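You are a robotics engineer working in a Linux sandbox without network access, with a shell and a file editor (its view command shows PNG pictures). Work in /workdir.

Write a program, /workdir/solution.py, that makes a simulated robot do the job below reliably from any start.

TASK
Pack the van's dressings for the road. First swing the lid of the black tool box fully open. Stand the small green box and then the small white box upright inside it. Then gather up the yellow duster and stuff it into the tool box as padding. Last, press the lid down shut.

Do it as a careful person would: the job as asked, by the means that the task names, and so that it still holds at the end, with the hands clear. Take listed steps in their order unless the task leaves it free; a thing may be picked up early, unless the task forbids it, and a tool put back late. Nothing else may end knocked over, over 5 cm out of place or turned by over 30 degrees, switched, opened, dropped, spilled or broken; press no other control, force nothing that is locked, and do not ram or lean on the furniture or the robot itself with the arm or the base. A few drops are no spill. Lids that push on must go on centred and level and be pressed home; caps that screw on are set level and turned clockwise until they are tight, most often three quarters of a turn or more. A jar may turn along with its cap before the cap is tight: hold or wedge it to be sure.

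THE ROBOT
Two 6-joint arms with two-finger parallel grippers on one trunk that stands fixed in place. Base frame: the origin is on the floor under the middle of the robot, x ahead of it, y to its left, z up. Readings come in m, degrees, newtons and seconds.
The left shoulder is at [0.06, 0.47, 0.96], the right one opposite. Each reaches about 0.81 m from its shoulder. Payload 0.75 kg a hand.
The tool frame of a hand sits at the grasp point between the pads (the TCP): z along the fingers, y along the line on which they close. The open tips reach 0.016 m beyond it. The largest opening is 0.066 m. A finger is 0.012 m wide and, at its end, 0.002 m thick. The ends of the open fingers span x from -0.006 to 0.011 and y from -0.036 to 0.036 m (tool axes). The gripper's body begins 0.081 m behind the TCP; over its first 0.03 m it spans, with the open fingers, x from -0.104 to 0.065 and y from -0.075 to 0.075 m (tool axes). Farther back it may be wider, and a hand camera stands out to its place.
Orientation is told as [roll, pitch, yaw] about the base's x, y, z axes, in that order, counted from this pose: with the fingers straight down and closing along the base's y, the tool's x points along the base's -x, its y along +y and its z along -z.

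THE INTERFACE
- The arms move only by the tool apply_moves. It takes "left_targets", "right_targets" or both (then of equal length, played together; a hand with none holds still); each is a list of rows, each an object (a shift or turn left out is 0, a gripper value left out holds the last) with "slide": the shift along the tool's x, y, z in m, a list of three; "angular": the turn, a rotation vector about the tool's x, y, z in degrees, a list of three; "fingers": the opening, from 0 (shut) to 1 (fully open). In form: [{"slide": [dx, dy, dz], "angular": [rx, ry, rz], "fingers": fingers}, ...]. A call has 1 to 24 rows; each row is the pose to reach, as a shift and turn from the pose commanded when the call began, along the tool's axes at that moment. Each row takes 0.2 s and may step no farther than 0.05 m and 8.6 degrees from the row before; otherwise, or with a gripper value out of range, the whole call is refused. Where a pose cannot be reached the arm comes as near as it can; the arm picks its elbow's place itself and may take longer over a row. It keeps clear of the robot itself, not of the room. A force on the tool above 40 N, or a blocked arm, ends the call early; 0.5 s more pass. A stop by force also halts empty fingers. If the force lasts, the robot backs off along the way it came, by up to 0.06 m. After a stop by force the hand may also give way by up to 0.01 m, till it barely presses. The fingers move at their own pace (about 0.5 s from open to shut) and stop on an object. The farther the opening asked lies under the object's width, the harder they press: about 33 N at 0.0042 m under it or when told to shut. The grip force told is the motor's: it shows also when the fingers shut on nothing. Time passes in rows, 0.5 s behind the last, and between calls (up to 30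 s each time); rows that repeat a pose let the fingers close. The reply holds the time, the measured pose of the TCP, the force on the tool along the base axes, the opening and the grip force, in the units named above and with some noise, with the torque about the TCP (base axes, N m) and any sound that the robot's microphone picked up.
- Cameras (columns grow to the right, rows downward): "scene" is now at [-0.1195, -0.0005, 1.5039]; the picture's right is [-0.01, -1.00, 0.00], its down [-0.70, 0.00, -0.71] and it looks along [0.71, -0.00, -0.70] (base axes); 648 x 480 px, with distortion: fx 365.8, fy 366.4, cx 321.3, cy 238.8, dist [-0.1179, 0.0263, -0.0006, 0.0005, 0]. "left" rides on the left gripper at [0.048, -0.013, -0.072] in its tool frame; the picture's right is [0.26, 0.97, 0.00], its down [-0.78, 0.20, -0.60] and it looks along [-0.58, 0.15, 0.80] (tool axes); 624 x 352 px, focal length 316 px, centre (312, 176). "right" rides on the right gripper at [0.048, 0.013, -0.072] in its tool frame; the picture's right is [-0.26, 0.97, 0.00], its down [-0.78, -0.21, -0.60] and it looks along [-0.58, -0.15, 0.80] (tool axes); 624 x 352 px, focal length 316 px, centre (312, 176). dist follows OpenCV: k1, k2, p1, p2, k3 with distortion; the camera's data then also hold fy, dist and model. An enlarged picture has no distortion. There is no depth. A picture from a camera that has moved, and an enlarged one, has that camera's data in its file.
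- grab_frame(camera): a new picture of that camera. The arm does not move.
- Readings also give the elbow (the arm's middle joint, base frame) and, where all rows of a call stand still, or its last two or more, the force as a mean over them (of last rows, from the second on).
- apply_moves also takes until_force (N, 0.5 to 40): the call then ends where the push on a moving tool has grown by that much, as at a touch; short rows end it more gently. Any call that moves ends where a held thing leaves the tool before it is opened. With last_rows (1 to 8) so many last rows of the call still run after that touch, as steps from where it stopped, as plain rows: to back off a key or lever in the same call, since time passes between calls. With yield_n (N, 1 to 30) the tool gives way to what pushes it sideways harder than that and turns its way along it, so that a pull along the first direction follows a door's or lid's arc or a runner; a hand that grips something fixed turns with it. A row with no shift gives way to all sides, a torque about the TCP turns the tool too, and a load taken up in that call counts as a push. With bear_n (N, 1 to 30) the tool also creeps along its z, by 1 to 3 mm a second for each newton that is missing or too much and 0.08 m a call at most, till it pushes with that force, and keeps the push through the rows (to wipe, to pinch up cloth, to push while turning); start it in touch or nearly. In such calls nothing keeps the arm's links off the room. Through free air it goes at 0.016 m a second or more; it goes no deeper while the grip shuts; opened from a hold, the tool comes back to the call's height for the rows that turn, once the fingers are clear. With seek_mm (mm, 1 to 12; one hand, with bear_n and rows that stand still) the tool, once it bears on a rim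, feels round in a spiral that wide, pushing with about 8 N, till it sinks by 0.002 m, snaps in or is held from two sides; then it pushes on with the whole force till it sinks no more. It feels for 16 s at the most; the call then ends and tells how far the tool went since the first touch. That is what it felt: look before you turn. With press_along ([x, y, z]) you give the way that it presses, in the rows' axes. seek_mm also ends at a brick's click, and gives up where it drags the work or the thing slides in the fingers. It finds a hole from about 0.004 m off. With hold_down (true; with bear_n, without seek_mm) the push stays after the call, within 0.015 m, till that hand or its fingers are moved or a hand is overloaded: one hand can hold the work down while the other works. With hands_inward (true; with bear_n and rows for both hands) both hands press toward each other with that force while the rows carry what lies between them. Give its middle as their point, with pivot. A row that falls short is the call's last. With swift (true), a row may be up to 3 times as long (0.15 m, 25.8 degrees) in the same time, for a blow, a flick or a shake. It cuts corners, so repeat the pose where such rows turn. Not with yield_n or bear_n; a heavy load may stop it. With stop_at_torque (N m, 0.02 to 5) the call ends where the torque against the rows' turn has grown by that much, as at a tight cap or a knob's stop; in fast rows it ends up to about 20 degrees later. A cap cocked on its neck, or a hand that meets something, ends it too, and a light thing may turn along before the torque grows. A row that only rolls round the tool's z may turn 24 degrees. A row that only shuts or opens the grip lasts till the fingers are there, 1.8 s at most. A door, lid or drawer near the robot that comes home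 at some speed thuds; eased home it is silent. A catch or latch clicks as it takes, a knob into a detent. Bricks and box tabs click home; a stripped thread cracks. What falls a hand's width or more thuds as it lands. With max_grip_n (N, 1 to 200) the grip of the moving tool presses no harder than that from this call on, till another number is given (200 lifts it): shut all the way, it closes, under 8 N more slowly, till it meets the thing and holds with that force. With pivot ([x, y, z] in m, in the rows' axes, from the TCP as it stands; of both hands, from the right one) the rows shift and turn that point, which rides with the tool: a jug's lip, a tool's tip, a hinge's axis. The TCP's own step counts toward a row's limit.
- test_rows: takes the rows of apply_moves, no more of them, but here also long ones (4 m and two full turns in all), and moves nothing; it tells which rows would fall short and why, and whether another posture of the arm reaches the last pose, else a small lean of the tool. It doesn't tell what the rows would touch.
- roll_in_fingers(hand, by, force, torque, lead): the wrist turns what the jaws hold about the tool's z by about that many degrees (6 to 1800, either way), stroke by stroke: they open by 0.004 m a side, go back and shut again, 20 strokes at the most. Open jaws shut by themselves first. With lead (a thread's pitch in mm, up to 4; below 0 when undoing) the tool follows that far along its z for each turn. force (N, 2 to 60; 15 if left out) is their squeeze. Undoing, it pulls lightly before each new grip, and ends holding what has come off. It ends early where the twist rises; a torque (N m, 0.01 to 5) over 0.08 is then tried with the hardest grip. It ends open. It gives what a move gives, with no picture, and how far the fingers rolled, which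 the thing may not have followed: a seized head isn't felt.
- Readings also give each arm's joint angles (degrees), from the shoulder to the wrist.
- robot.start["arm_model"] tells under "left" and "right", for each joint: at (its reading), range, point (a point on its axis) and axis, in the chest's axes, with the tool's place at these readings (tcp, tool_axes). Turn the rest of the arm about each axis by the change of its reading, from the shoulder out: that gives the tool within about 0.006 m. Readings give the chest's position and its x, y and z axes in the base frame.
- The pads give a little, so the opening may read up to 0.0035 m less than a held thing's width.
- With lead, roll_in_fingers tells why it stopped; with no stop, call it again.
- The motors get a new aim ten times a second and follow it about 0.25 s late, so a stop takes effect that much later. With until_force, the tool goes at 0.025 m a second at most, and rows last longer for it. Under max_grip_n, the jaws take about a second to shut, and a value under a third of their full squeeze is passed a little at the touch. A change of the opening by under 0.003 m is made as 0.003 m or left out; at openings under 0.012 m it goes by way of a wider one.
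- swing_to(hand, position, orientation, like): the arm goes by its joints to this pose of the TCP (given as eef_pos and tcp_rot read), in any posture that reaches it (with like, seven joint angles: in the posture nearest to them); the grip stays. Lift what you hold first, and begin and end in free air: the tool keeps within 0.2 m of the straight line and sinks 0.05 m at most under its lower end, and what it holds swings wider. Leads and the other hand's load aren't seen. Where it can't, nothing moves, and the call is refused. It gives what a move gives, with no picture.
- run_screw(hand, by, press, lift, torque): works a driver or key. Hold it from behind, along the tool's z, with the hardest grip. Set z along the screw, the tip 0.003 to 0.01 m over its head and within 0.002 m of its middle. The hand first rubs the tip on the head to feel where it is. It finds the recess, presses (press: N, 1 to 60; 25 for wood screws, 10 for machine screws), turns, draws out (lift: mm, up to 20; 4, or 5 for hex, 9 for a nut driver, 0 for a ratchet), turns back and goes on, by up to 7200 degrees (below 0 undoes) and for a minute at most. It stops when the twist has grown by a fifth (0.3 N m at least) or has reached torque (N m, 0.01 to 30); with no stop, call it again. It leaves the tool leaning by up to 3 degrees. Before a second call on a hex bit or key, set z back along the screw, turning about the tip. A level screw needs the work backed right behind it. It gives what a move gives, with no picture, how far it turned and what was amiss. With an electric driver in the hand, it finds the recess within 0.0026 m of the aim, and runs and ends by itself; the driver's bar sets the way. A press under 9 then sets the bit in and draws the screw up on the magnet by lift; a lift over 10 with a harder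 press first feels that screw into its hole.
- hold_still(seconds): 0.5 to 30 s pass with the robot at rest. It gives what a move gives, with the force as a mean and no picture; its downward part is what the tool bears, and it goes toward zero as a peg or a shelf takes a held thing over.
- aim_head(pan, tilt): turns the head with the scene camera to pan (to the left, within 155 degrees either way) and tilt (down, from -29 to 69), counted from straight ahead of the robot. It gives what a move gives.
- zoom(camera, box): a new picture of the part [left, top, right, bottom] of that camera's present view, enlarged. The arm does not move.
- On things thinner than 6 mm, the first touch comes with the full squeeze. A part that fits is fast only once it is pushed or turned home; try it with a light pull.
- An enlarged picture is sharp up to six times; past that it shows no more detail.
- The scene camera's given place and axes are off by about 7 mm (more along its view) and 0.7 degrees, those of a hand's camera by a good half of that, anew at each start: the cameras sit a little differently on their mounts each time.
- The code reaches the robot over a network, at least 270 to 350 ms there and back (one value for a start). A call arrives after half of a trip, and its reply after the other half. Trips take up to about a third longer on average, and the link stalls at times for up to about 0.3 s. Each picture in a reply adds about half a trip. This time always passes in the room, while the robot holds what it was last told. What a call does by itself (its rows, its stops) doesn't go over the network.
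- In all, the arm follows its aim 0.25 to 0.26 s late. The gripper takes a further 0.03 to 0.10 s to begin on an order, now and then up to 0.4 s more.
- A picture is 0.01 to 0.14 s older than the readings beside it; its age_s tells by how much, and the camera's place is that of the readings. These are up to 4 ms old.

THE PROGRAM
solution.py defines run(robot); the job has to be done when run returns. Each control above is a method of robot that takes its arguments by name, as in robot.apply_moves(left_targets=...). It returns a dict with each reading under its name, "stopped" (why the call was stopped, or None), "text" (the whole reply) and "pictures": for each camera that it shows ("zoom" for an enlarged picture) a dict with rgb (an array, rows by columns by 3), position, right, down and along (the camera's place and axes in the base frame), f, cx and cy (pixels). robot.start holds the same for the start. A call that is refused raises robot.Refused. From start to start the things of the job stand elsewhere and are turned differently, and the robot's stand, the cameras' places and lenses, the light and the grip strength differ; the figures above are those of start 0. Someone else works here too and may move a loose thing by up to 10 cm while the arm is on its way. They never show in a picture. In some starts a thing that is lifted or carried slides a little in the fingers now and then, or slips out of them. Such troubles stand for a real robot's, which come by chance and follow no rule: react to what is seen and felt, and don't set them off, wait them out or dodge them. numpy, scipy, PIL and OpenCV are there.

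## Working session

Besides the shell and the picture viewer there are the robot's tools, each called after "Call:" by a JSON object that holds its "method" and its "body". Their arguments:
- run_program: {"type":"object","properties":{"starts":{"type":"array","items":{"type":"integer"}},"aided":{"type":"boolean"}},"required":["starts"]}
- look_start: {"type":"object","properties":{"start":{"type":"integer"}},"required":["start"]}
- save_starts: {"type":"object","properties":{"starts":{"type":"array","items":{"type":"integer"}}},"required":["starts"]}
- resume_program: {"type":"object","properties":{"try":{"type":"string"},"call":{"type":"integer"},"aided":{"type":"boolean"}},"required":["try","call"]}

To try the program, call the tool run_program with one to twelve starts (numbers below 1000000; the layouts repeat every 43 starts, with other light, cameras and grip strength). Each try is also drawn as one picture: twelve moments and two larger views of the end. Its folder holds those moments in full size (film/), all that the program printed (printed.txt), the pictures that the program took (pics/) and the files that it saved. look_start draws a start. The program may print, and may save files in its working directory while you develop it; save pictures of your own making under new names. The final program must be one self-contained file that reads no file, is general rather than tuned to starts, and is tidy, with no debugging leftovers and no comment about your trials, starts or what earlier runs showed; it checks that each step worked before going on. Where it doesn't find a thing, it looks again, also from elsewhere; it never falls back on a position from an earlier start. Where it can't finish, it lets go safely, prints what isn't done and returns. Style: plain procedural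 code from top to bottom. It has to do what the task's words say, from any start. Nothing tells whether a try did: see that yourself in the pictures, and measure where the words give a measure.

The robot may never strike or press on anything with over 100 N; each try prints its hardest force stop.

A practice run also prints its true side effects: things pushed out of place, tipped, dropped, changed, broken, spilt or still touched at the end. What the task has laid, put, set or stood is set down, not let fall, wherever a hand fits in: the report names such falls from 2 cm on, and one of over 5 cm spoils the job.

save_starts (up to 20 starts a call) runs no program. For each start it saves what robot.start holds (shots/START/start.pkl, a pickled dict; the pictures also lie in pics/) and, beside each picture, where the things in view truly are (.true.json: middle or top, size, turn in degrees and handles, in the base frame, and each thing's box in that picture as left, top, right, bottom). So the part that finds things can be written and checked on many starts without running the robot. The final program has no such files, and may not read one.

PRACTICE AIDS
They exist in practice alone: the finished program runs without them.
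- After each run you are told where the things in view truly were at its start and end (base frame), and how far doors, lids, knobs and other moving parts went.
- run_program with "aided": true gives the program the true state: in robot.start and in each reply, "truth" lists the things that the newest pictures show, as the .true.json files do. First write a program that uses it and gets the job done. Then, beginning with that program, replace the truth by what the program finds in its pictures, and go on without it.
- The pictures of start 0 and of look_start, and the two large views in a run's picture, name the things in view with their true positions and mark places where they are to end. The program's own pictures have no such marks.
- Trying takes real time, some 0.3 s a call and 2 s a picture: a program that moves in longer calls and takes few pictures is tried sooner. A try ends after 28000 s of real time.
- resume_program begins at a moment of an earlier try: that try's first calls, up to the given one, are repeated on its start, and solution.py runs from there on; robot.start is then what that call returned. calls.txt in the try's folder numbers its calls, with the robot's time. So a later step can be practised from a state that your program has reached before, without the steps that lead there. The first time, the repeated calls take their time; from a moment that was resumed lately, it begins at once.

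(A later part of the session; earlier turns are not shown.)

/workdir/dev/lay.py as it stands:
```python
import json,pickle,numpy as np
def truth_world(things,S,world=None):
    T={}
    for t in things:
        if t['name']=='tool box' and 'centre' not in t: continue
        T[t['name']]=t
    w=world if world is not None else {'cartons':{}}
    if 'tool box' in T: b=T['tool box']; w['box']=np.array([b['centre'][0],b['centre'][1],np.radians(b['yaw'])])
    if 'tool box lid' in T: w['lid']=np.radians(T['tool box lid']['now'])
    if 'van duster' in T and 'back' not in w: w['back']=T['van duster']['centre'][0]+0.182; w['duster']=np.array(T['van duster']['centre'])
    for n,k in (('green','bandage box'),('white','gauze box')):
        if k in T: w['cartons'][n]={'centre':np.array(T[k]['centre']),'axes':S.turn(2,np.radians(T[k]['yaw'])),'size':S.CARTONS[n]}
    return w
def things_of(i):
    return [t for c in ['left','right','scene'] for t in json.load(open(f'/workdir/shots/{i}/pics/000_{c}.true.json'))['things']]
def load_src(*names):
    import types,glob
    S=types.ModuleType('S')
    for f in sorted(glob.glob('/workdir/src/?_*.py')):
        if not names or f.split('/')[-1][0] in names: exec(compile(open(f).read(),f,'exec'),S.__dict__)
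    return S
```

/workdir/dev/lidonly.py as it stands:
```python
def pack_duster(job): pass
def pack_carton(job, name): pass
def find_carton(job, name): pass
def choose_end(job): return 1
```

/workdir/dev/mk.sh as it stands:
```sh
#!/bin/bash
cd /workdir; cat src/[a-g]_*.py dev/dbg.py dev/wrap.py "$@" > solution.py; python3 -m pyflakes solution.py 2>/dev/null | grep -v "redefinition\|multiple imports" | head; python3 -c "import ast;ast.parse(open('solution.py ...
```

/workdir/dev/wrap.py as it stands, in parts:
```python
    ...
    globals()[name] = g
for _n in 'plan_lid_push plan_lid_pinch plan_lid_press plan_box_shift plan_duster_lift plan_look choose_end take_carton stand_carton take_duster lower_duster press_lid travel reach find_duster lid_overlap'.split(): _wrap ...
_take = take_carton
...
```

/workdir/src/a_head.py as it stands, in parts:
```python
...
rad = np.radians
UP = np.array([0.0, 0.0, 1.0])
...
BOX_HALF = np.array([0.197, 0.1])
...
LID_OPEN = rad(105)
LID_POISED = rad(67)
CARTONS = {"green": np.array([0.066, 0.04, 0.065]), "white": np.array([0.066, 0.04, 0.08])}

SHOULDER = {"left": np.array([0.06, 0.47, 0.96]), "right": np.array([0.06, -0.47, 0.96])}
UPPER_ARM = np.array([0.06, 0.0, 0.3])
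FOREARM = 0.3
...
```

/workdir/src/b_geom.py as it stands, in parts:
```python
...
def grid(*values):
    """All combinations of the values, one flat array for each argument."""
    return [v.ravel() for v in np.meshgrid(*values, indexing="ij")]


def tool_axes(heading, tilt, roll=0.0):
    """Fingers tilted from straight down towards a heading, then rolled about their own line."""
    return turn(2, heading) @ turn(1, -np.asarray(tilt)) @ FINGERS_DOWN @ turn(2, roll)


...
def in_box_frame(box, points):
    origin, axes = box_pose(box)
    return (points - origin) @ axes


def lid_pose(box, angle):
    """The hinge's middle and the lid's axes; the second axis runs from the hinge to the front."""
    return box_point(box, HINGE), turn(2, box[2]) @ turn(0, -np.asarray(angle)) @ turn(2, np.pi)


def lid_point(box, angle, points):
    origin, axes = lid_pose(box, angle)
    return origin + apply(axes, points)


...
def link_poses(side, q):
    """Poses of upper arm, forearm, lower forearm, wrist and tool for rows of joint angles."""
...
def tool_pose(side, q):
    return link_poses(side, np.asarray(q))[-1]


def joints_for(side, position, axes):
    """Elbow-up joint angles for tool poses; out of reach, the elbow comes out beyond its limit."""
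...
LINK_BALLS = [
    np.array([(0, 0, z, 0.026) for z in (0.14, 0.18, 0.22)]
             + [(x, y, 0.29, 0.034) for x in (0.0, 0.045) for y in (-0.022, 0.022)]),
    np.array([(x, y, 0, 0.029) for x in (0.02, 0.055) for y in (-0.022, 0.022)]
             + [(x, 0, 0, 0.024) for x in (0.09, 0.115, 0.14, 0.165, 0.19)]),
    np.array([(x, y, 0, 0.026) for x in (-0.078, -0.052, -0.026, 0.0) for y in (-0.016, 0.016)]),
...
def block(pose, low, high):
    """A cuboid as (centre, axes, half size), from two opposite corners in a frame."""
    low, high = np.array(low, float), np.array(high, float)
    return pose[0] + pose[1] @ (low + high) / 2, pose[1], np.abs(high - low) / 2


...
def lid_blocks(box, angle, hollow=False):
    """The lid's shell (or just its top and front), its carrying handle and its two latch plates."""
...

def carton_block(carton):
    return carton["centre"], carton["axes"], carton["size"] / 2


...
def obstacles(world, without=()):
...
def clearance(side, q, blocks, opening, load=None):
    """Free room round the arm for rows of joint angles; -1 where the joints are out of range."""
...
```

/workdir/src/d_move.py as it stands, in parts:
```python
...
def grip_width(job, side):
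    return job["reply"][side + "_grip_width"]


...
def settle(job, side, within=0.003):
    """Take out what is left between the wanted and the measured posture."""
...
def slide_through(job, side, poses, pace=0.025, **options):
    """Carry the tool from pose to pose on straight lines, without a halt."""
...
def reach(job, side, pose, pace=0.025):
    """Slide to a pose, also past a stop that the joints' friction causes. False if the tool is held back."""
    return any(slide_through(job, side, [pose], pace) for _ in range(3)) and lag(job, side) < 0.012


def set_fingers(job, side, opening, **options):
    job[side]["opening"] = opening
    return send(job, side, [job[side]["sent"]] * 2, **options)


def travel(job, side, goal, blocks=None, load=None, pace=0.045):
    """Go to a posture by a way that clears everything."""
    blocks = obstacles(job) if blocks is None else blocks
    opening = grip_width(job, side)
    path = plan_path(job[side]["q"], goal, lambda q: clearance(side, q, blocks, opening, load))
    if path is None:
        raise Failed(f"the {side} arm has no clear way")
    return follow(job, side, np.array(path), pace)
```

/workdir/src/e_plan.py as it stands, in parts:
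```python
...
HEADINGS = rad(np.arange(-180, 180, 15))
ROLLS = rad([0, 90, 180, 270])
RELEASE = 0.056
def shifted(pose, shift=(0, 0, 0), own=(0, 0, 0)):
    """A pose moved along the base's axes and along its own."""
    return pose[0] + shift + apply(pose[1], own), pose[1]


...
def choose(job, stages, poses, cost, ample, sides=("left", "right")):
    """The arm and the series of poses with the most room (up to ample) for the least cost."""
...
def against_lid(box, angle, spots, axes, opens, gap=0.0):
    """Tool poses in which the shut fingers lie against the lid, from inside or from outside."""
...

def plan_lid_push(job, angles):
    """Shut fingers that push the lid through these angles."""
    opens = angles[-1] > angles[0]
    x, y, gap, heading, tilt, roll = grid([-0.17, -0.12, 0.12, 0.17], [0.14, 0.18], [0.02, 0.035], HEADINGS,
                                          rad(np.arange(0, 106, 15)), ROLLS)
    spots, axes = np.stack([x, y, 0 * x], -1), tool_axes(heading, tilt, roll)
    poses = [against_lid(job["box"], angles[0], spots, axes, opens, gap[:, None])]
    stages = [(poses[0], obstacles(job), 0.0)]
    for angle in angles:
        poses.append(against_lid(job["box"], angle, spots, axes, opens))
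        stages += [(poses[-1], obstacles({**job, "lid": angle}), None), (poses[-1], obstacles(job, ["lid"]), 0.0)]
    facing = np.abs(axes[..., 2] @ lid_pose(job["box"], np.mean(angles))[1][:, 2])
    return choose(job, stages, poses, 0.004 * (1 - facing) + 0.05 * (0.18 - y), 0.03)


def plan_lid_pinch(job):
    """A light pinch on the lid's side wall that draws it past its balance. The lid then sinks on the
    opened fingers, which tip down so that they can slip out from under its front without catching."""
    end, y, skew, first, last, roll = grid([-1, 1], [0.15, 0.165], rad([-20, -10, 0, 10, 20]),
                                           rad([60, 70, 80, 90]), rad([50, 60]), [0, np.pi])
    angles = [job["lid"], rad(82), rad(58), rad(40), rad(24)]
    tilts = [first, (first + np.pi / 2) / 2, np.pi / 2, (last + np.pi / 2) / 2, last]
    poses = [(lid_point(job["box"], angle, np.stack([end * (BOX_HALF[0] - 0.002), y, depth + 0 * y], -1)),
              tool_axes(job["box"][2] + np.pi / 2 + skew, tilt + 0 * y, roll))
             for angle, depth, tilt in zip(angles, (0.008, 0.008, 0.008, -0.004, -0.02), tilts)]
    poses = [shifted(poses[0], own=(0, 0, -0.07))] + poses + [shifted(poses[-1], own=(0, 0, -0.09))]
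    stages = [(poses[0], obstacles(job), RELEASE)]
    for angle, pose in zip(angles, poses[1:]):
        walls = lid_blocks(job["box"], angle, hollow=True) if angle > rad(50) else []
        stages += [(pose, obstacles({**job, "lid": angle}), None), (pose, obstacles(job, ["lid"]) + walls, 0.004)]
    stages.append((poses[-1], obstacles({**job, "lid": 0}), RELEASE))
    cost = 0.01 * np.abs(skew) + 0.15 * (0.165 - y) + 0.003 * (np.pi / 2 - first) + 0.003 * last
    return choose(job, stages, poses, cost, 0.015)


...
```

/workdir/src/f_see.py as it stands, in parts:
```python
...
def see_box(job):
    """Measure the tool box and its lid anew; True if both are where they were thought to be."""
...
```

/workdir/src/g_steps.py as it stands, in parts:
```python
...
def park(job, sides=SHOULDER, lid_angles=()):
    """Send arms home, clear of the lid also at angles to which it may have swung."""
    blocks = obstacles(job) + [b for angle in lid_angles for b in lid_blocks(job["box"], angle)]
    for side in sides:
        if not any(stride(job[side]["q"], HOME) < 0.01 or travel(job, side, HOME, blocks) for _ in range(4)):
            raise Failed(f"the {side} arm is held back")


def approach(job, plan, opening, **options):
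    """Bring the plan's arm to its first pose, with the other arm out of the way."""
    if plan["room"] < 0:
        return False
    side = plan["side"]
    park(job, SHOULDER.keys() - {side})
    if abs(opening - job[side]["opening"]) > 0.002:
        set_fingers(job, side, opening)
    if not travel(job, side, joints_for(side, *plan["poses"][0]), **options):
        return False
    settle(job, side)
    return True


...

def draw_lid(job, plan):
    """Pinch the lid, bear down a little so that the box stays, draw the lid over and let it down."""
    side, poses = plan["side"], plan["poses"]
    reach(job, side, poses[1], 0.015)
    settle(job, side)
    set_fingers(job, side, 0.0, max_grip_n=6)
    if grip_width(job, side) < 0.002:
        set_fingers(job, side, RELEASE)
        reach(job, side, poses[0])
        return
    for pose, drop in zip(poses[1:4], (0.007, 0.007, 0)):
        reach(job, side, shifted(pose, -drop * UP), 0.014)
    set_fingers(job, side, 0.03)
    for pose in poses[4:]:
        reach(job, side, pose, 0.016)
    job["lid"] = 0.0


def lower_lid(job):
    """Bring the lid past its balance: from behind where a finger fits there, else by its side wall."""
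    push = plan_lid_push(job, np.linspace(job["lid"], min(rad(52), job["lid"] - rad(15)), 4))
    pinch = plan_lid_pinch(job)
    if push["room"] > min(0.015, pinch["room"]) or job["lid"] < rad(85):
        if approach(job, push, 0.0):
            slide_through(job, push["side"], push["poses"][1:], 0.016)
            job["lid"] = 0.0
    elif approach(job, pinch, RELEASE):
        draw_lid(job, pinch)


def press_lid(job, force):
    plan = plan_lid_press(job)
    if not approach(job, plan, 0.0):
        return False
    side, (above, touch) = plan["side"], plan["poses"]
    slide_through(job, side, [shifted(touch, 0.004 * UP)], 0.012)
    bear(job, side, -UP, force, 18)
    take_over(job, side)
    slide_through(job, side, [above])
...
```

View /tmp/a.jpg

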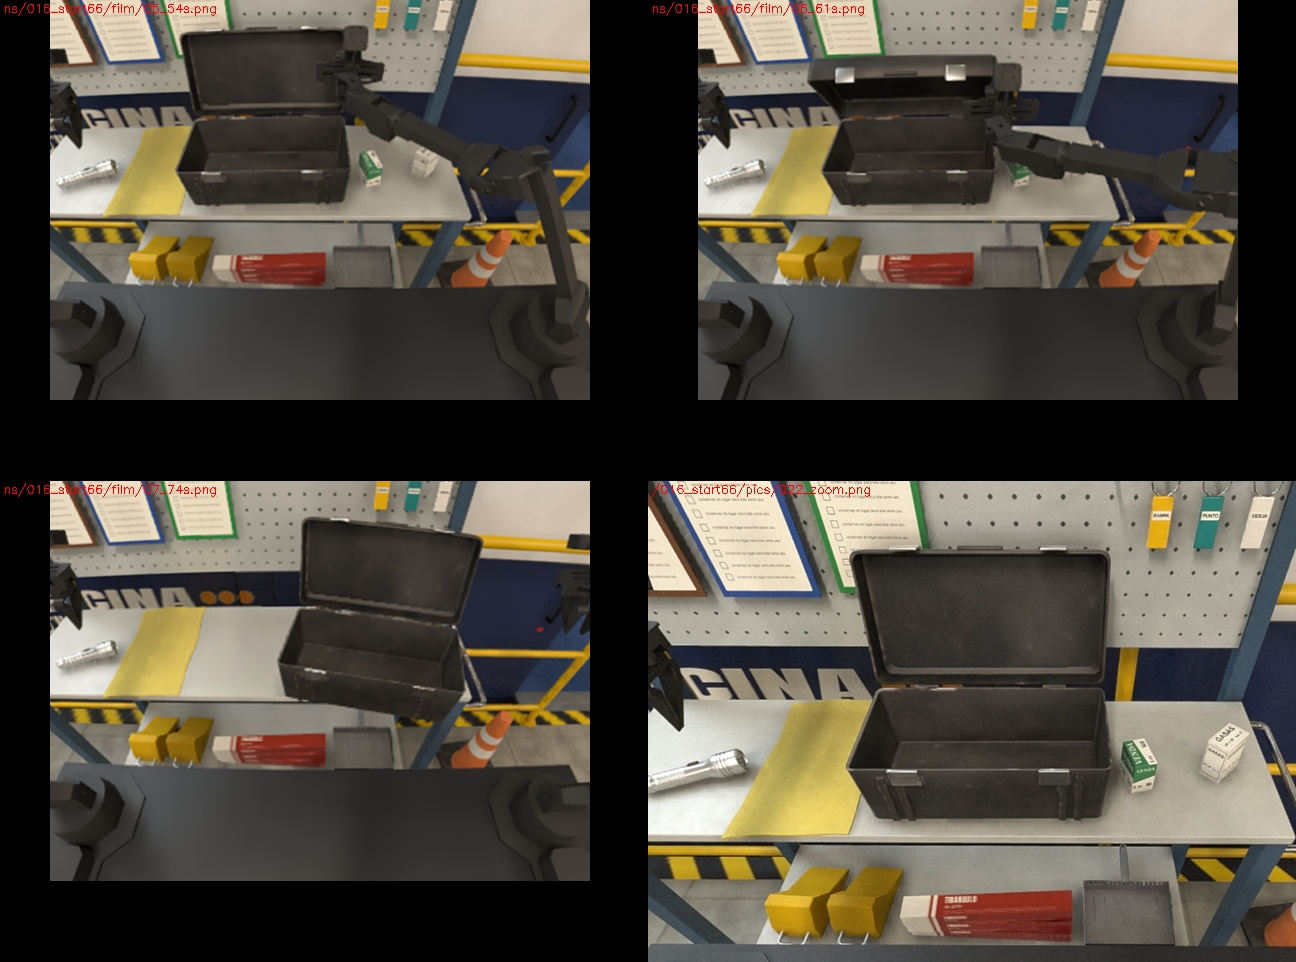

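```bash
cd /workdir && cp -r src src_old2 && python3 - <<'EOF'
import re
def sub(f,a,b):
    s=open(f).read(); assert s.count(a)==1,(f,a,s.count(a)); open(f,'w').write(s.replace(a,b))
def func(f,name,new):
    s=open(f).read(); m=re.search(r'^def '+name+r'\(.*?(?=^\S|\Z)',s[s.index('def '+name+'('):].replace('def ','def ',1),re.S|re.M)
    i=s.index('def '+name+'('); m=re.search(r'\n\n\n(?=\S)',s[i:]); j=i+m.start()+1 if m else len(s)
    open(f,'w').write(s[:i]+new.strip('\n')+'\n'+s[j:])
sub('src/a_head.py','UPPER_ARM =','OTHER = {"left": "right", "right": "left"}\nUPPER_ARM =')
sub('src/a_head.py','LID_POISED = rad(67)','LID_POISED = rad(67)\nLID_HELD = rad(76)')
sub('src/b_geom.py','def carton_block(carton):','''def arm_blocks(side, q):
    return [block(pose, (balls[:, :3] - balls[:, 3:]).min(0), (balls[:, :3] + balls[:, 3:]).max(0))
            for pose, balls in zip(link_poses(side, q), LINK_BALLS)]


def carton_block(carton):''')
sub('src/d_move.py','''    blocks = obstacles(job) if blocks is None else blocks
''','''    blocks = (blocks or obstacles(job)) + arm_blocks(OTHER[side], job[OTHER[side]]["q"])
''')
func('src/e_plan.py','plan_lid_push','''
def plan_lid_push(job, angles, holder=None):
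    """Shut fingers that push the lid through these angles, clear of an arm that holds it."""
    opens = angles[-1] > angles[0]
    x, y, gap, heading, tilt, roll = grid([-0.17, -0.12, 0.12, 0.17], [0.14, 0.18], [0.02, 0.035], HEADINGS,
                                          rad(np.arange(0, 106, 15)), ROLLS)
    spots, axes = np.stack([x, y, 0 * x], -1), tool_axes(heading, tilt, roll)
    poses = [against_lid(job["box"], angles[0], spots, axes, opens, gap[:, None])]
    stages = [(poses[0], obstacles(job) + (arm_blocks(holder, job[holder]["q"]) if holder else []), 0.0)]
    for angle in angles:
        poses.append(against_lid(job["box"], angle, spots, axes, opens))
        stages += [(poses[-1], obstacles({**job, "lid": angle}), None), (poses[-1], obstacles(job, ["lid"]), 0.0)]
    facing = np.abs(axes[..., 2] @ lid_pose(job["box"], np.mean(angles))[1][:, 2])
    cost = 0.004 * (1 - facing) + 0.05 * (0.18 - y)
    return choose(job, stages, poses, cost, 0.03, [OTHER[holder]] if holder else SHOULDER)
''')
func('src/e_plan.py','plan_lid_pinch','''
def plan_lid_pinch(job, side):
    """A pinch on the lid's side wall nearest to an arm, which draws the lid almost to its balance."""
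    y, skew, tilt, roll = grid([0.15, 0.165], rad([-20, -10, 0, 10, 20]), rad([60, 70, 80, 90]), [0, np.pi])
    end = -np.sign(in_box_frame(job["box"], SHOULDER[side])[0] - in_box_frame(job["box"], SHOULDER[OTHER[side]])[0])
    spots = np.stack([end * (BOX_HALF[0] - 0.002) + 0 * y, y, 0.008 + 0 * y], -1)
    angles = np.linspace(job["lid"], LID_HELD, 3)
    poses = [(lid_point(job["box"], angle, spots), tool_axes(job["box"][2] + np.pi / 2 + skew, tilt, roll))
             for angle in angles]
    poses = [shifted(poses[0], own=(0, 0, -0.07))] + poses + [shifted(poses[-1], own=(0, 0, -0.06))]
    stages = [(poses[0], obstacles(job), RELEASE), (poses[-1], obstacles({**job, "lid": LID_HELD}), RELEASE)]
    for angle, pose in zip(angles, poses[1:]):
        stages += [(pose, obstacles({**job, "lid": angle}), None),
                   (pose, obstacles(job, ["lid"]) + lid_blocks(job["box"], angle, hollow=True), 0.004)]
    return choose(job, stages, poses, 0.01 * np.abs(skew) + 0.15 * (0.165 - y) + 0.003 * (np.pi / 2 - tilt),
                  0.015, [side])
''')
EOF
cat > dev/edit.py <<'EOF'
import re
def sub(f,a,b):
    f='/workdir/src/'+f
    s=open(f).read(); assert s.count(a)==1,(f,a,s.count(a)); open(f,'w').write(s.replace(a,b))
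def func(f,name,new):
    f='/workdir/src/'+f
    s=open(f).read()
    i=s.index('def '+name+'('); m=re.search(r'\n\n\n(?=\S)',s[i:]); j=i+m.start()+1 if m else len(s)
    if not new.strip(): open(f,'w').write(s[:i]+s[j+2:]); return
    open(f,'w').write(s[:i]+new.strip('\n')+'\n'+s[j:])
EOF
cat > dev/f8.py <<'EOF'
from lay import *
S=load_src('a','b','c','e'); globals().update({k:v for k,v in S.__dict__.items() if k[0]!='_'})
def d(p):
    if 'side' not in p: return '     none    '
    z=p['poses'][1][1][:,2]
    return '%s%3d t%3d h%4d'%(p['side'][0],max(-99,p['room']*1000),np.degrees(np.arccos(-z[2])),np.degrees(np.arctan2(z[1],z[0])))
for i in (7,11,12,16,18,19,20,23,28,29,30,32,37,38,42,0,4,25,31,6,22,26,33):
    w=truth_world(things_of(i),S); w['variety']=0; w['random']=np.random.default_rng(0); w['lid']=LID_OPEN; w['cartons']={}
    if i in (11,30): w['box'][0]-=.037
    line='%2d '%i+d(plan_lid_push(w,np.linspace(LID_OPEN,rad(52),4)))
    for s in SHOULDER:
        p=plan_lid_pinch(w,s); line+=' | '+d(p)
        if 'side' in p:
            w2={**w,'lid':LID_HELD,s:{'q':joints_for(s,*p['poses'][-2])}}
            q=plan_lid_push(w2,np.linspace(LID_HELD,rad(52),3),s); line+=' > '+d(q)
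            if 'side' in q: line+=' %.2f'%np.linalg.norm(q['poses'][1][0]-p['poses'][-2][0])
    print(line,flush=True)
EOF
cd dev && python3 f8.py
```

```text
 7 r-17 t105 h  59 | l 15 t 90 h   0 > r 20 t 59 h  44 0.39 | r 15 t 90 h   0 > l 20 t 59 h -44 0.39
11 r-33 t105 h  59 | l  5 t 59 h  -3 > r 13 t 75 h  59 0.39 | r 15 t 90 h  -3 > l  5 t 45 h   0 0.32
12 l-17 t105 h -59 | l 15 t 90 h   0 > r 20 t 90 h  75 0.39 | r 15 t 90 h   0 > l 20 t 59 h -44 0.39
16 l-32 t105 h -59 | l 15 t 90 h   1 > r  9 t 75 h  59 0.38 | r 13 t 90 h   1 > l  8 t 75 h -59 0.38
18 r-20 t105 h  59 | l 15 t 90 h  -1 > r 20 t105 h  59 0.39 | r 15 t 90 h  -1 > l 20 t 45 h   0 0.37
19 l-17 t105 h -59 | l 15 t 90 h   0 > r 20 t 59 h  44 0.39 | r 15 t 90 h   0 > l 22 t 45 h -44 0.38
20 l-18 t105 h -59 | l 15 t 90 h   6 > r -3 t 75 h  59 0.39 | r 11 t 70 h   6 > l 23 t105 h -59 0.39
23 l-30 t105 h -45 | l 15 t 90 h  10 > r  7 t105 h  59 0.39 | r 15 t 90 h   0 > l 12 t 75 h -45 0.38
28 l-17 t105 h -59 | l 15 t 90 h   0 > r 20 t 59 h  44 0.39 | r 15 t 90 h   0 > l 26 t 29 h   0 0.37
29 l-17 t105 h -59 | l 15 t 90 h   0 > r 19 t 90 h  59 0.39 | r 15 t 90 h   0 > l 20 t 90 h -75 0.39
30 r-33 t105 h  59 | l  4 t 59 h  -4 > r 14 t 90 h  59 0.39 | r 15 t 90 h  -4 > l  3 t 45 h -14 0.33
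32 r-17 t105 h  59 | l 15 t 90 h  -5 > r 22 t105 h  59 0.39 | r 15 t 90 h  -5 > l  6 t 75 h -59 0.39
37 r 13 t105 h  59 | l 13 t 90 h  -3 > r 29 t 59 h  29 0.39 | r 15 t 90 h -13 > l  0 t 59 h -44 0.38
38 r -7 t 90 h  59 | l 15 t 90 h   3 > r 28 t 75 h  75 0.39 | r 15 t 90 h  -6 > l 16 t 45 h -14 0.38
42 l-49 t105 h -59 | l  5 t 90 h   0 > r  0 t 59 h  44 0.38 | r  5 t 90 h   0 > l  2 t 45 h   0 0.37
 0 l 34 t 45 h -29 |      none     | r 15 t 90 h 140 > l 35 t 45 h -29 0.37
 4 l 34 t 59 h -29 |      none     | r 15 t 90 h 145 > l 34 t 45 h -29 0.37
25 r 34 t 59 h  59 | l 15 t 90 h-122 > r 34 t 59 h  75 0.07 |      none    
31 r 35 t 59 h  44 | l 14 t 90 h-143 > r 34 t 45 h  44 0.32 |      none    
 6 r 34 t 59 h 105 |      none     |      none    
22 r 34 t 75 h  90 | l 15 t 90 h -91 > r 35 t 45 h  59 0.06 |      none    
26 l 34 t 75 h -90 |      none     |      none    
33 l 34 t 75 h-105 |      none     |      none    
```

```bash
cd /workdir/dev && cat > f9.py <<'EOF'
from lay import *
import sys
S=load_src('a','b','c','e'); globals().update({k:v for k,v in S.__dict__.items() if k[0]!='_'})
_choose=S.choose
def ch(job,stages,poses,cost,ample,sides=('left','right')):
    p=_choose(job,stages,poses,cost,ample,sides)
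    if 'side' in p:
        k=p['index']; p['st']=[int(1000*clearance(p['side'],joints_for(p['side'],P[0][k],P[1][k]),b,o)[0]) for P,b,o in stages]
        p['q']=np.degrees([joints_for(p['side'],*x) for x in p['poses']]).round().astype(int)
    return p
S.choose=ch
def d(p):
    if 'side' not in p: return '     none    '
    z=p['poses'][1][1][:,2]
    return '%s%3d t%3d h%4d %s %s'%(p['side'][0],max(-99,p['room']*1000),np.degrees(np.arccos(-z[2])),np.degrees(np.arctan2(z[1],z[0])),p['st'],p['q'][1])
for H in (76,72):
 S.LID_HELD=rad(H); print(H)
 for i in (11,16,23,30,42):
    w=truth_world(things_of(i),S); w['variety']=0; w['random']=np.random.default_rng(0); w['lid']=LID_OPEN; w['cartons']={}
    if i in (11,30): w['box'][0]-=.037
    print(i,w['box'].round(3),round(w['back'],3))
    for s in SHOULDER:
        p=plan_lid_pinch(w,s); line=' | '+d(p)
        if 'side' in p:
            w2={**w,'lid':S.LID_HELD,s:{'q':joints_for(s,*p['poses'][-2])}}
            q=plan_lid_push(w2,np.linspace(S.LID_HELD,rad(52),3),s); line+=' > '+d(q)
        print(line,flush=True)
EOF
python3 f9.py
```

```text
76
11 [ 0.35   0.065 -1.623] 0.555
 | l  5 t 59 h  -3 [43, 21, 32, 5, 41, 17, 26, 5] [-37  -2  95  46  42 -56] > r 13 t 75 h  59 [13, 36, 36, 49, 76, 52, 117] [  29    0   91   64   33 -158]
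 | r 15 t 90 h  -3 [43, 34, 41, 20, 57, 20, 53, 15] [ 55  13  92 -99  60 107] > l  5 t 45 h   0 [5, 15, 24, 37, 83, 53, 127] [-45  16  50  30  80  49]
16 [ 0.444  0.072 -1.553] 0.655
 | l 15 t 90 h   1 [43, 34, 41, 19, 57, 20, 53, 15] [ -31    9   98  114   36 -119] > r  9 t 75 h  59 [9, 28, 28, 46, 69, 49, 110] [  25   22   61   57   42 -150]
 | r 13 t 90 h   1 [36, 33, 36, 13, 43, 20, 41, 14] [ 45  27  70 -97  45 -80] > l  8 t 75 h -59 [8, 30, 33, 39, 73, 45, 114] [ -6  12  76 -70  56  76]
23 [ 0.478  0.12  -1.571] 0.705
 | l 15 t 90 h  10 [37, 28, 37, 20, 53, 20, 42, 15] [ -27   14   90  108   39 -113] > r  7 t105 h  59 [7, 31, 38, 31, 77, 31, 106] [ 27  36  59 122  38 151]
 | r 15 t 90 h   0 [43, 34, 41, 20, 57, 20, 53, 15] [ 47  42  45 -87  47  85] > l 12 t 75 h -45 [12, 25, 46, 29, 90, 35, 136] [ -4  13  73 -64  44 158]
30 [ 0.348  0.033 -1.641] 0.555
 | l  4 t 59 h  -4 [43, 21, 30, 4, 41, 17, 26, 5] [-41   2  90  47  45 -58] > r 14 t 90 h  59 [14, 47, 48, 47, 88, 49, 128] [ 24  -4 106 107  38 159]
 | r 15 t 90 h  -4 [43, 34, 41, 20, 57, 20, 53, 15] [  53    8   99 -101   59  110] > l  3 t 45 h -14 [3, 15, 22, 37, 81, 45, 125] [-44  16  50  21  74  63]
42 [ 0.409  0.07  -1.571] 0.605
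 | l  5 t 90 h   0 [21, 26, 21, 5, 28, 20, 26, 20] [-34   5 106 118  39  56] > r  0 t 59 h  44 [0, 13, 13, 39, 54, 48, 110] [  33   18   56   14   47 -106]
 | r  5 t 90 h   0 [21, 26, 21, 5, 28, 20, 26, 20] [  49   22   82 -102   50  -72] > l  2 t 45 h   0 [2, 24, 22, 43, 80, 57, 124] [-34  16  50  24  75  59]
72
11 [ 0.35   0.065 -1.623] 0.555
 | l  4 t 90 h  -3 [21, 25, 21, 4, 29, 20, 24, 20] [-39  -2 114 117  42  55] > r 16 t 59 h  29 [16, 28, 49, 41, 89, 49, 136] [  46    3   76  -20   43 -157]
 | r 13 t 90 h  -3 [43, 33, 41, 20, 59, 20, 50, 13] [ 55  13  92 -99  60 107] > l 17 t 45 h   0 [17, 41, 51, 52, 88, 60, 125] [-48  11  58  32  79 135]
16 [ 0.444  0.072 -1.553] 0.655
 | l 13 t 90 h   1 [43, 33, 41, 19, 59, 20, 50, 13] [ -31    9   98  114   36 -119] > r 11 t 75 h  59 [11, 43, 44, 46, 76, 49, 110] [  25   19   65   58   40 -151]
 | r 13 t 90 h   1 [43, 33, 41, 13, 59, 20, 50, 13] [ 45  27  70 -97  45 100] > l 15 t 75 h -59 [15, 33, 48, 41, 80, 45, 114] [ -6   9  80 -71  56  77]
23 [ 0.478  0.12  -1.571] 0.705
 | l 13 t 90 h  10 [37, 27, 37, 20, 52, 20, 39, 13] [ -27   14   90  108   39 -113] > r 17 t105 h  59 [17, 31, 51, 31, 84, 31, 106] [ 28  33  63 124  38 149]
 | r 20 t 90 h   0 [21, 25, 21, 21, 29, 20, 24, 20] [ 47  41  49 -90  47 -90] > l 19 t 90 h -59 [19, 25, 53, 26, 89, 34, 110] [  1  18  77 -93  61 -85]
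30 [ 0.348  0.033 -1.641] 0.555
 | l  3 t 90 h  -4 [21, 25, 21, 3, 29, 20, 24, 20] [-43   2 110 114  44  58] > r 20 t 45 h  14 [20, 45, 62, 54, 104, 61, 141] [  48    8   61  -24   72 -148]
 | r 13 t 90 h  -4 [43, 33, 41, 20, 59, 20, 50, 13] [  53    8   99 -101   59  110] > l 14 t 45 h   0 [14, 43, 47, 52, 85, 60, 121] [-46   9  61  31  77 137]
42 [ 0.409  0.07  -1.571] 0.605
 | l  5 t 90 h   0 [21, 25, 21, 5, 29, 20, 24, 20] [-34   5 106 118  39  56] > r 10 t 75 h  59 [10, 32, 32, 47, 66, 50, 100] [  27   11   77   61   37 -155]
 | r  5 t 90 h   0 [21, 25, 21, 5, 29, 20, 24, 20] [  49   22   82 -102   50  -72] > l 15 t 45 h   0 [15, 45, 48, 54, 86, 62, 122] [-36  10  59  26  73 145]
```

```bash
cd /workdir/dev && python3 - <<'EOF'
from edit import *
sub('a_head.py','LID_HELD = rad(76)','LID_HELD = rad(72)\nLID_FALLS = rad(52)')
func('e_plan.py','plan_lid_pinch','''
def plan_lid_pinch(job, side):
    """A pinch on the lid's side wall that draws it almost to its balance, for the other hand to get behind it."""
    y, skew, tilt, roll = grid([0.15, 0.165], rad([-20, -10, 0, 10, 20]), rad([60, 70, 80, 90]), [0, np.pi])
    end = np.sign((SHOULDER[side] - SHOULDER[OTHER[side]]) @ lid_pose(job["box"], 0)[1][:, 0])
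    spots = np.stack([end * (BOX_HALF[0] - 0.002) + 0 * y, y, 0.008 + 0 * y], -1)
    angles = np.linspace(job["lid"], LID_HELD, 3)
    poses = [(lid_point(job["box"], angle, spots), tool_axes(job["box"][2] + np.pi / 2 + skew, tilt, roll))
             for angle in angles]
    poses = [shifted(poses[0], own=(0, 0, -0.07))] + poses + [shifted(poses[-1], -0.012 * UP, (0, 0, -0.06))]
    stages = [(poses[0], obstacles(job), RELEASE), (poses[-1], obstacles({**job, "lid": LID_HELD}), RELEASE)]
    for angle, pose in zip(angles, poses[1:]):
        stages += [(pose, obstacles({**job, "lid": angle}), None),
                   (pose, obstacles(job, ["lid"]) + lid_blocks(job["box"], angle, hollow=True), 0.004)]
    cost = 0.01 * np.abs(skew) + 0.15 * (0.165 - y) + 0.003 * (np.pi / 2 - tilt)
    plan = choose(job, stages, poses, cost, 0.015, [side])
    if "poses" in plan:
        holding = {**job, "lid": LID_HELD, side: {"q": joints_for(side, *plan["poses"][-2])}}
        plan["score"] += plan_lid_push(holding, [LID_HELD, LID_FALLS], side)["score"]
    return plan
''')
func('g_steps.py','approach','''
def approach(job, plan, opening, alone=True, **options):
    """Bring the plan's arm to its first pose, as a rule with the other arm out of the way."""
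    if plan["room"] < 0:
        return False
    side = plan["side"]
    if alone:
        park(job, [OTHER[side]])
    if abs(opening - job[side]["opening"]) > 0.002:
        set_fingers(job, side, opening)
    if not travel(job, side, joints_for(side, *plan["poses"][0]), **options):
        return False
    settle(job, side)
    return True
''')
func('g_steps.py','draw_lid','''
def draw_lid(job, plan):
    """Pinch the lid and draw it almost to its balance, bearing down a little so that the box stays."""
    side, poses = plan["side"], plan["poses"]
    reach(job, side, poses[1], 0.015)
    settle(job, side)
    set_fingers(job, side, 0.0, max_grip_n=6)
    way = [shifted(pose, -0.007 * UP) for pose in poses[1:4]]
    for _ in range(4):
        if grip_width(job, side) < 0.002:
            break
        slide_through(job, side, way, 0.014)
        see_box(job)
        if abs(job["lid"] - LID_HELD) < rad(2.5):
            return True
        shift = lid_point(job["box"], LID_HELD, (0, 0.16, 0)) - lid_point(job["box"], job["lid"], (0, 0.16, 0))
        way = [shifted(tool_pose(side, job[side]["q"]), shift)]
    return False
''')
func('g_steps.py','lower_lid','''
def lower_lid(job):
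    """Push the lid past its balance from behind. Where no finger fits there, one hand first draws it
    forward for the other, and leaves before it falls: a falling lid would catch on the fingers."""
    push = plan_lid_push(job, np.linspace(job["lid"], min(LID_FALLS, job["lid"] - rad(15)), 4))
    pinch = max((plan_lid_pinch(job, side) for side in SHOULDER), key=lambda plan: plan["score"])
    if push["room"] > min(0.015, pinch["room"]) or job["lid"] < rad(85):
        ready = approach(job, push, 0.0)
    elif ready := approach(job, pinch, RELEASE):
        holder = pinch["side"]
        ready = draw_lid(job, pinch)
        push = plan_lid_push(job, np.linspace(job["lid"], LID_FALLS, 3), holder)
        ready = ready and approach(job, push, 0.0, alone=False)
        set_fingers(job, holder, RELEASE)
        reach(job, holder, shifted(tool_pose(holder, job[holder]["q"]), -0.005 * UP, (0, 0, -0.06)))
        park(job, [holder], [LID_OPEN])
    if ready:
        slide_through(job, push["side"], push["poses"][1:], 0.016)
        job["lid"] = 0.0
''')
sub('../dev/wrap.py','press_lid travel','press_lid draw_lid travel')
EOF
./mk.sh dev/lidonly.py; python3 --version
```

```text
Python 3.13.15
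```

Call:
{"method": "run_program", "body": {"starts": [66,73,85,63], "aided": true}}

```text
start 66: the program ran to its end; ended at 382 s after 112 calls; force stops 0; side effects: none; picture: runs/017_start66/film.png
truly, at the start (base frame, m): tool box lid middle [0.583, 0.121, 1.12], turned to 68.0 degrees (shut 0.0, open 105.0); bandage box middle [0.478, -0.139, 0.912], turned 14.0 degrees; tool box top [0.478, 0.12, 0.884], turned -90.0 degrees; gauze box middle [0.503, -0.294, 0.92], turned -45.0 degrees; van duster middle [0.523, 0.45, 0.881], its own corners [[0.334, 0.546, 0.882], [0.346, 0.344, 0.881], [0.704, 0.36, 0.881], [0.693, 0.562, 0.881]], 100% lying open; tool box middle [0.478, 0.12, 0.941], turned -90.0 degrees; torch middle [0.47, 0.65, 0.902], turned -70.0 degrees; loading list board middle [0.691, 0.5, 1.242], turned -90.0 degrees; gate key middle [0.691, -0.305, 1.25], turned -90.0 degrees; cleaning list board middle [0.691, 0.3, 1.242], turned -90.0 degrees
truly, at the end (base frame, m): tool box lid middle [0.468, 0.164, 1.047], turned to -0.0 degrees (shut 0.0, open 105.0); bandage box middle [0.478, -0.139, 0.912], turned 14.0 degrees; tool box top [0.469, 0.164, 0.884], turned -84.0 degrees; gauze box middle [0.503, -0.294, 0.92], turned -45.0 degrees; van duster middle [0.521, 0.455, 0.882], its own corners [[0.335, 0.552, 0.882], [0.346, 0.349, 0.881], [0.696, 0.359, 0.881], [0.693, 0.562, 0.881]], 99% lying open; tool box middle [0.469, 0.164, 0.942], turned -84.0 degrees; torch middle [0.47, 0.65, 0.902], turned -70.0 degrees; loading list board middle [0.691, 0.5, 1.242], turned -90.0 degrees; gate key middle [0.691, -0.305, 1.25], turned -90.0 degrees
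truly, parts that move: tool box lid turns from 0 (shut) to 105 (open) degrees: 68 at the start, -0 to 105 on the way, -0 at the end

start 73: the program ran to its end; ended at 423 s after 137 calls; force stops 1, the hardest at 40 N; side effects: none; picture: runs/017_start73/film.png
truly, at the start (base frame, m): tool box lid middle [0.49, 0.025, 1.12], turned to 68.0 degrees (shut 0.0, open 105.0); bandage box middle [0.247, -0.248, 0.912], turned -14.0 degrees; tool box top [0.385, 0.033, 0.884], turned -94.0 degrees; gauze box middle [0.317, -0.344, 0.92], turned -27.0 degrees; van duster middle [0.373, 0.4, 0.881], its own corners [[0.184, 0.496, 0.882], [0.196, 0.294, 0.881], [0.554, 0.31, 0.881], [0.543, 0.512, 0.881]], 100% lying open; tool box middle [0.385, 0.033, 0.941], turned -94.0 degrees; loading list board middle [0.541, 0.45, 1.242], turned -90.0 degrees; gate key middle [0.541, -0.355, 1.25], turned -90.0 degrees; torch middle [0.32, 0.6, 0.902], turned -70.0 degrees; kiosk key middle [0.541, -0.28, 1.25], turned -90.0 degrees; daily check board middle [0.541, 0.65, 1.242], turned -90.0 degrees; cleaning list board middle [0.541, 0.25, 1.242], turned -90.0 degrees; ramp key middle [0.541, -0.205, 1.25], turned -90.0 degrees
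truly, at the end (base frame, m): tool box lid middle [0.372, 0.034, 1.047], turned to -0.0 degrees (shut 0.0, open 105.0); bandage box middle [0.247, -0.248, 0.912], turned -14.0 degrees; gauze box middle [0.317, -0.344, 0.92], turned -27.0 degrees; van duster middle [0.373, 0.4, 0.881], its own corners [[0.184, 0.496, 0.882], [0.196, 0.294, 0.881], [0.554, 0.31, 0.881], [0.543, 0.512, 0.881]], 100% lying open; tool box middle [0.373, 0.034, 0.942], turned -91.0 degrees; loading list board middle [0.541, 0.45, 1.242], turned -90.0 degrees; gate key middle [0.541, -0.355, 1.25], turned -90.0 degrees; torch middle [0.32, 0.6, 0.902], turned -70.0 degrees; kiosk key middle [0.541, -0.28, 1.25], turned -90.0 degrees; daily check board middle [0.541, 0.65, 1.242], turned -90.0 degrees; cleaning list board middle [0.564, 0.25, 1.242], turned -90.0 degrees; ramp key middle [0.541, -0.205, 1.25], turned -90.0 degrees
truly, parts that move: tool box lid turns from 0 (shut) to 105 (open) degrees: 68 at the start, -0 to 105 on the way, -0 at the end

start 85: the program ran to its end; ended at 177 s after 64 calls; force stops 0; side effects: none; picture: runs/017_start85/film.png
truly, at the start (base frame, m): tool box lid middle [0.514, 0.07, 1.12], turned to 68.0 degrees (shut 0.0, open 105.0); bandage box middle [0.283, -0.256, 0.912], turned -102.0 degrees; tool box top [0.409, 0.07, 0.884], turned -90.0 degrees; gauze box middle [0.387, -0.307, 0.92], turned -63.0 degrees; van duster middle [0.423, 0.45, 0.881], its own corners [[0.234, 0.546, 0.882], [0.246, 0.344, 0.881], [0.604, 0.36, 0.881], [0.593, 0.562, 0.881]], 100% lying open; tool box middle [0.409, 0.07, 0.941], turned -90.0 degrees; loading list board middle [0.591, 0.5, 1.242], turned -90.0 degrees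; torch middle [0.37, 0.65, 0.902], turned -70.0 degrees; gate key middle [0.591, -0.305, 1.25], turned -90.0 degrees; cleaning list board middle [0.591, 0.3, 1.242], turned -90.0 degrees; daily check board middle [0.591, 0.7, 1.242], turned -90.0 degrees; kiosk key middle [0.591, -0.23, 1.25], turned -90.0 degrees; ramp key middle [0.591, -0.155, 1.25], turned -90.0 degrees
truly, at the end (base frame, m): tool box lid middle [0.388, 0.064, 1.047], turned to -0.0 degrees (shut 0.0, open 105.0); bandage box middle [0.283, -0.256, 0.912], turned -102.0 degrees; gauze box middle [0.387, -0.307, 0.92], turned -63.0 degrees; van duster middle [0.423, 0.45, 0.881], its own corners [[0.234, 0.546, 0.882], [0.246, 0.344, 0.881], [0.604, 0.36, 0.881], [0.593, 0.562, 0.881]], 100% lying open; tool box middle [0.389, 0.064, 0.942], turned -94.0 degrees; loading list board middle [0.591, 0.5, 1.242], turned -90.0 degrees; torch middle [0.37, 0.65, 0.902], turned -70.0 degrees; gate key middle [0.591, -0.305, 1.25], turned -90.0 degrees; cleaning list board middle [0.599, 0.3, 1.242], turned -79.0 degrees; kiosk key middle [0.591, -0.23, 1.25], turned -90.0 degrees; daily check board middle [0.591, 0.7, 1.242], turned -90.0 degrees; ramp key middle [0.591, -0.155, 1.25], turned -90.0 degrees
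truly, parts that move: tool box lid turns from 0 (shut) to 105 (open) degrees: 68 at the start, -0 to 105 on the way, -0 at the end

start 63: the program ran to its end; ended at 108 s after 40 calls; force stops 0; side effects: none; picture: runs/017_start63/film.png
truly, at the start (base frame, m): tool box lid middle [0.485, 0.137, 1.12], turned to 68.0 degrees (shut 0.0, open 105.0); bandage box middle [0.365, -0.141, 0.912], turned -59.0 degrees; tool box top [0.38, 0.125, 0.884], turned -83.0 degrees; gauze box middle [0.397, -0.342, 0.92], turned -30.0 degrees; van duster middle [0.423, 0.45, 0.881], its own corners [[0.234, 0.546, 0.882], [0.246, 0.344, 0.881], [0.604, 0.36, 0.881], [0.593, 0.562, 0.881]], 100% lying open; tool box middle [0.38, 0.125, 0.941], turned -83.0 degrees; loading list board middle [0.591, 0.5, 1.242], turned -90.0 degrees; torch middle [0.37, 0.65, 0.902], turned -70.0 degrees; gate key middle [0.591, -0.305, 1.25], turned -90.0 degrees; cleaning list board middle [0.591, 0.3, 1.242], turned -90.0 degrees; daily check board middle [0.591, 0.7, 1.242], turned -90.0 degrees; kiosk key middle [0.591, -0.23, 1.25], turned -90.0 degrees; ramp key middle [0.591, -0.155, 1.25], turned -90.0 degrees
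truly, at the end (base frame, m): tool box lid middle [0.376, 0.124, 1.047], turned to -0.0 degrees (shut 0.0, open 105.0); bandage box middle [0.365, -0.141, 0.912], turned -59.0 degrees; tool box top [0.377, 0.124, 0.884], turned -86.0 degrees; gauze box middle [0.397, -0.342, 0.92], turned -30.0 degrees; van duster middle [0.423, 0.45, 0.881], its own corners [[0.234, 0.546, 0.882], [0.246, 0.344, 0.881], [0.604, 0.36, 0.881], [0.593, 0.562, 0.881]], 100% lying open; tool box middle [0.377, 0.124, 0.942], turned -86.0 degrees; loading list board middle [0.591, 0.5, 1.242], turned -90.0 degrees; torch middle [0.37, 0.65, 0.902], turned -70.0 degrees; gate key middle [0.591, -0.305, 1.25], turned -90.0 degrees; cleaning list board middle [0.591, 0.3, 1.242], turned -90.0 degrees; daily check board middle [0.591, 0.7, 1.242], turned -90.0 degrees; kiosk key middle [0.591, -0.23, 1.25], turned -90.0 degrees; ramp key middle [0.591, -0.155, 1.25], turned -90.0 degrees
truly, parts that move: tool box lid turns from 0 (shut) to 105 (open) degrees: 68 at the start, -0 to 105 on the way, -0 at the end
```

```bash
cd /workdir/dev && python3 showlog.py ../runs/017_start66 17 80 | cut -c1-140
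```

```text
17 ap r 38.7 [299 -470 1156] e [0 0 -1] F [12 0 10] g0.0/19
18 zoom scene
   # fitbox [0.473 0.121] -88.4 lid 107.4  0.52
   # lid_overlap -> -0.035
19 zoom scene
   # fitbox [0.473 0.121] -88.2 lid 110.9  0.58
   # plan_lid_push left room -0.025 pick None cpu 0.2
   # plan_lid_push left right room 0.015 pick None cpu 0.1
   # plan_lid_pinch left left room 0.014 pick None cpu 0.1
   # plan_lid_push right left room 0.02 pick None cpu 0.2
   # plan_lid_pinch right right room 0.021 pick None cpu 0.2
20 ap r 43.7 [298 -470 1156] e [-2 0 -2] F [13 0 10] g55.7/0
21 ap r 48.9 [560 -71 1144] e [-2 1 -3] F [-13 -18 -2] g55.7/0
22 ap r 50.2 [562 -73 1148] e [1 -2 1] F [-2 0 2] g55.7/0
23 ap r 53.7 [632 -70 1147] e [0 -1 0] F [-21 -21 -6] g55.7/0
24 ap r 59.0 [640 -81 1146] e [9 -12 -2] F [0 -5 1] g4.8/5 box[479 126 942]-88/0
25 ap r 63.2 [552 -82 1144] e [6 -10 1] F [16 14 3] g5.0/6 lid72.5 box[477 129 942]-89/0
26 zoom scene lid72.3
   # fitbox [0.472 0.13 ] -87.7 lid 71.8  0.52
   # draw_lid -> True
   # plan_lid_push right left room 0.022 pick None cpu 0.3
27 ap l 66.4 [300 471 1158] e [0 0 0] F [3 0 5] g0.0/19
28 ap l 72.4 [577 340 1270] e .. F [-16 -2 -8] g0.0/19
29 ap l 74.7 [609 320 1208] e [-2 -2 1] F [-16 -2 -4] g0.0/19
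30 ap r 76.7 [551 -82 1143] e [6 -10 1] F [-1 -2 -2] g55.4/0 lid105.0 box[476 129 942]-89/0
31 ap r 78.8 [486 -74 1135] e [0 1 -3] F [12 18 0] g55.4/0
32 ap r 84.1 [299 -470 1156] e [-1 0 -1] F [12 0 9] g55.4/0
33 ap l 88.7 [511 317 1184] e [-1 -1 -6] F [16 2 1] g0.0/19
34 ap l 93.8 [299 470 1154] e [-1 0 -3] F [2 1 -8] g0.0/20
35 zoom scene
   # fitbox [0.471 0.13 ] -87.4 lid 107.4  0.54
   # plan_lid_push left room -0.02 pick None cpu 0.2
   # plan_lid_push left right room 0.014 pick None cpu 0.1
   # plan_lid_pinch left left room 0.014 pick None cpu 0.1
   # plan_lid_push right left room 0.024 pick None cpu 0.2
   # plan_lid_pinch right right room 0.014 pick None cpu 0.2
36 ap r 101.3 [565 -61 1160] e [0 1 -2] F [-14 -19 -5] g55.4/0
37 ap r 105.2 [636 -60 1160] e [0 -1 -2] F [-22 -23 -6] g55.4/0
38 ap r 110.3 [644 -70 1160] e [9 -11 -2] F [4 1 4] g4.8/5 box[477 134 942]-88/0
39 ap r 115.2 [548 -74 1158] e [6 -10 1] F [16 12 3] g5.0/6 lid71.4 box[477 135 942]-88/0
40 zoom scene
   # fitbox [0.472 0.136] -86.7 lid 70.9  0.55
   # draw_lid -> True
   # plan_lid_push right left room 0.028 pick None cpu 0.3
41 ap l 121.7 [602 329 1210] e [0 0 -2] F [-26 -1 -10] g0.0/19 lid71.3
42 ap r 124.2 [548 -74 1158] e [6 -11 1] F [-4 -4 -2] g55.7/0 lid98.8
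43 ap r 126.3 [482 -65 1147] e [0 1 -4] F [12 19 1] g55.7/0 lid105.0 box[476 135 942]-88/0
44 ap r 131.7 [300 -470 1156] e [0 0 -1] F [11 2 8] g55.7/0
45 ap l 136.8 [506 323 1186] e [1 0 -6] F [18 2 4] g0.0/19
46 ap l 141.4 [299 470 1154] e [0 1 -3] F [12 1 8] g0.0/19
47 zoom scene
   # fitbox [0.472 0.136] -86.2 lid 110.8  0.59
   # plan_lid_push left room -0.018 pick None cpu 0.3
   # plan_lid_push left right room 0.009 pick None cpu 0.1
   # plan_lid_pinch left left room 0.014 pick None cpu 0.1
   # plan_lid_push right left room 0.028 pick None cpu 0.2
   # plan_lid_pinch right right room 0.02 pick None cpu 0.2
48 ap r 148.2 [568 -64 1157] e [-1 1 -2] F [-14 -16 -4] g55.7/0
49 ap r 152.3 [637 -50 1146] e [1 -1 -2] F [-18 -17 -4] g55.7/0
50 ap r 158.3 [646 -62 1146] e [9 -13 -1] F [-18 -24 -1] g5.0/5 box[476 139 942]-87/0
51 ap r 162.9 [558 -68 1150] e [7 -14 7] F [16 10 6] g5.3/6 lid71.9 box[476 140 942]-87/0
52 zoom scene lid71.8
   # fitbox [0.472 0.141] -85.9 lid 71.3  0.61
   # draw_lid -> True
   # plan_lid_push right left room 0.028 pick None cpu 0.3
53 ap l 170.5 [592 383 1181] e [-8 46 -30] F [-23 -3 -12] g0.0/19
54 ap l 172.4 [600 336 1211] e [0 -1 -1] F [-22 -2 -9] g0.0/19 lid71.7
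55 ap r 174.4 [558 -68 1149] e [7 -14 6] F [-1 0 -1] g56.2/0 lid105.0 box[475 140 942]-87/0
56 ap r 176.7 [494 -69 1143] e [0 0 -5] F [13 17 2] g56.2/0
57 ap r 181.8 [299 -470 1155] e [0 1 -2] F [12 0 10] g56.2/0
58 ap l 186.8 [502 329 1184] e [0 -1 -6] F [19 2 5] g0.0/19
59 ap l 191.7 [299 470 1154] e [-1 1 -3] F [12 1 8] g0.0/19
60 zoom scene
   # fitbox [0.47 0.14] -85.6 lid 107.4  0.54
   # plan_lid_push left room -0.018 pick None cpu 0.2
   # plan_lid_push left right room 0.008 pick None cpu 0.1
   # plan_lid_pinch left left room 0.013 pick None cpu 0.1
   # plan_lid_push right left room 0.029 pick None cpu 0.2
   # plan_lid_pinch right right room 0.02 pick None cpu 0.2
61 ap r 199.2 [587 -304 1176] e .. F [-16 -10 -7] g56.2/0
62 ap r 202.3 [569 -59 1146] e [0 1 -1] F [-14 -16 -4] g56.2/0
63 ap r 206.1 [637 -44 1147] e [0 -1 -1] F [-20 -18 -3] g56.2/0
64 ap r 212.1 [647 -56 1147] e [11 -14 0] F [-2 -8 2] g4.8/6 box[475 146 942]-86/0
65 ap r 216.6 [559 -62 1147] e [8 -13 4] F [16 11 2] g5.3/6 lid72.9 box[475 147 942]-86/0
66 zoom scene
   # fitbox [0.47  0.149] -85.2 lid 72.3  0.56
   # draw_lid -> True
   # plan_lid_push right left room 0.026 pick None cpu 0.3
67 ap l 224.0 [593 367 1250] e [-9 21 43] F [-9 -1 -1] g0.0/18
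68 ap l 226.0 [601 346 1206] e [-1 -1 -1] F [-20 -3 -5] g0.0/19
69 ap r 228.5 [559 -62 1147] e [8 -13 4] F [-1 0 0] g56.2/0 lid105.0 box[473 147 942]-86/0
70 ap r 230.7 [493 -64 1134] e [0 -1 -4] F [14 16 1] g56.2/0
71 ap r 236.3 [392 -481 1134] e .. F [14 3 7] g56.2/0
72 ap r 239.0 [299 -470 1153] e [0 0 -4] F [5 1 -2] g56.2/0
73 ap l 243.6 [502 338 1182] e [1 0 -6] F [17 0 1] g0.0/19
74 ap l 248.8 [299 470 1156] e [-1 0 -1] F [1 0 -7] g0.0/19
75 zoom scene
   # fitbox [0.468 0.147] -84.7 lid 107.8  0.54
   # plan_lid_push left room -0.016 pick None cpu 0.2
   # plan_lid_push left right room 0.007 pick None cpu 0.1
   # plan_lid_pinch left left room 0.014 pick None cpu 0.1
   # plan_lid_push right left room 0.022 pick None cpu 0.1
   # plan_lid_pinch right right room 0.02 pick None cpu 0.1
76 ap r 256.0 [590 -298 1176] e .. F [-12 -8 -5] g56.2/0
77 ap r 259.0 [569 -51 1146] e [-2 1 -2] F [-11 -12 -2] g56.2/0
78 ap r 263.1 [638 -34 1146] e [0 0 -2] F [-20 -19 -2] g56.2/0
79 ap r 268.8 [647 -46 1146] e [10 -14 -2] F [1 -4 2] g5.0/5 box[473 153 942]-85/0
80 ap r 273.3 [561 -54 1147] e [8 -13 3] F [17 11 3] g5.3/6 lid73.1 box[473 154 942]-85/0
```

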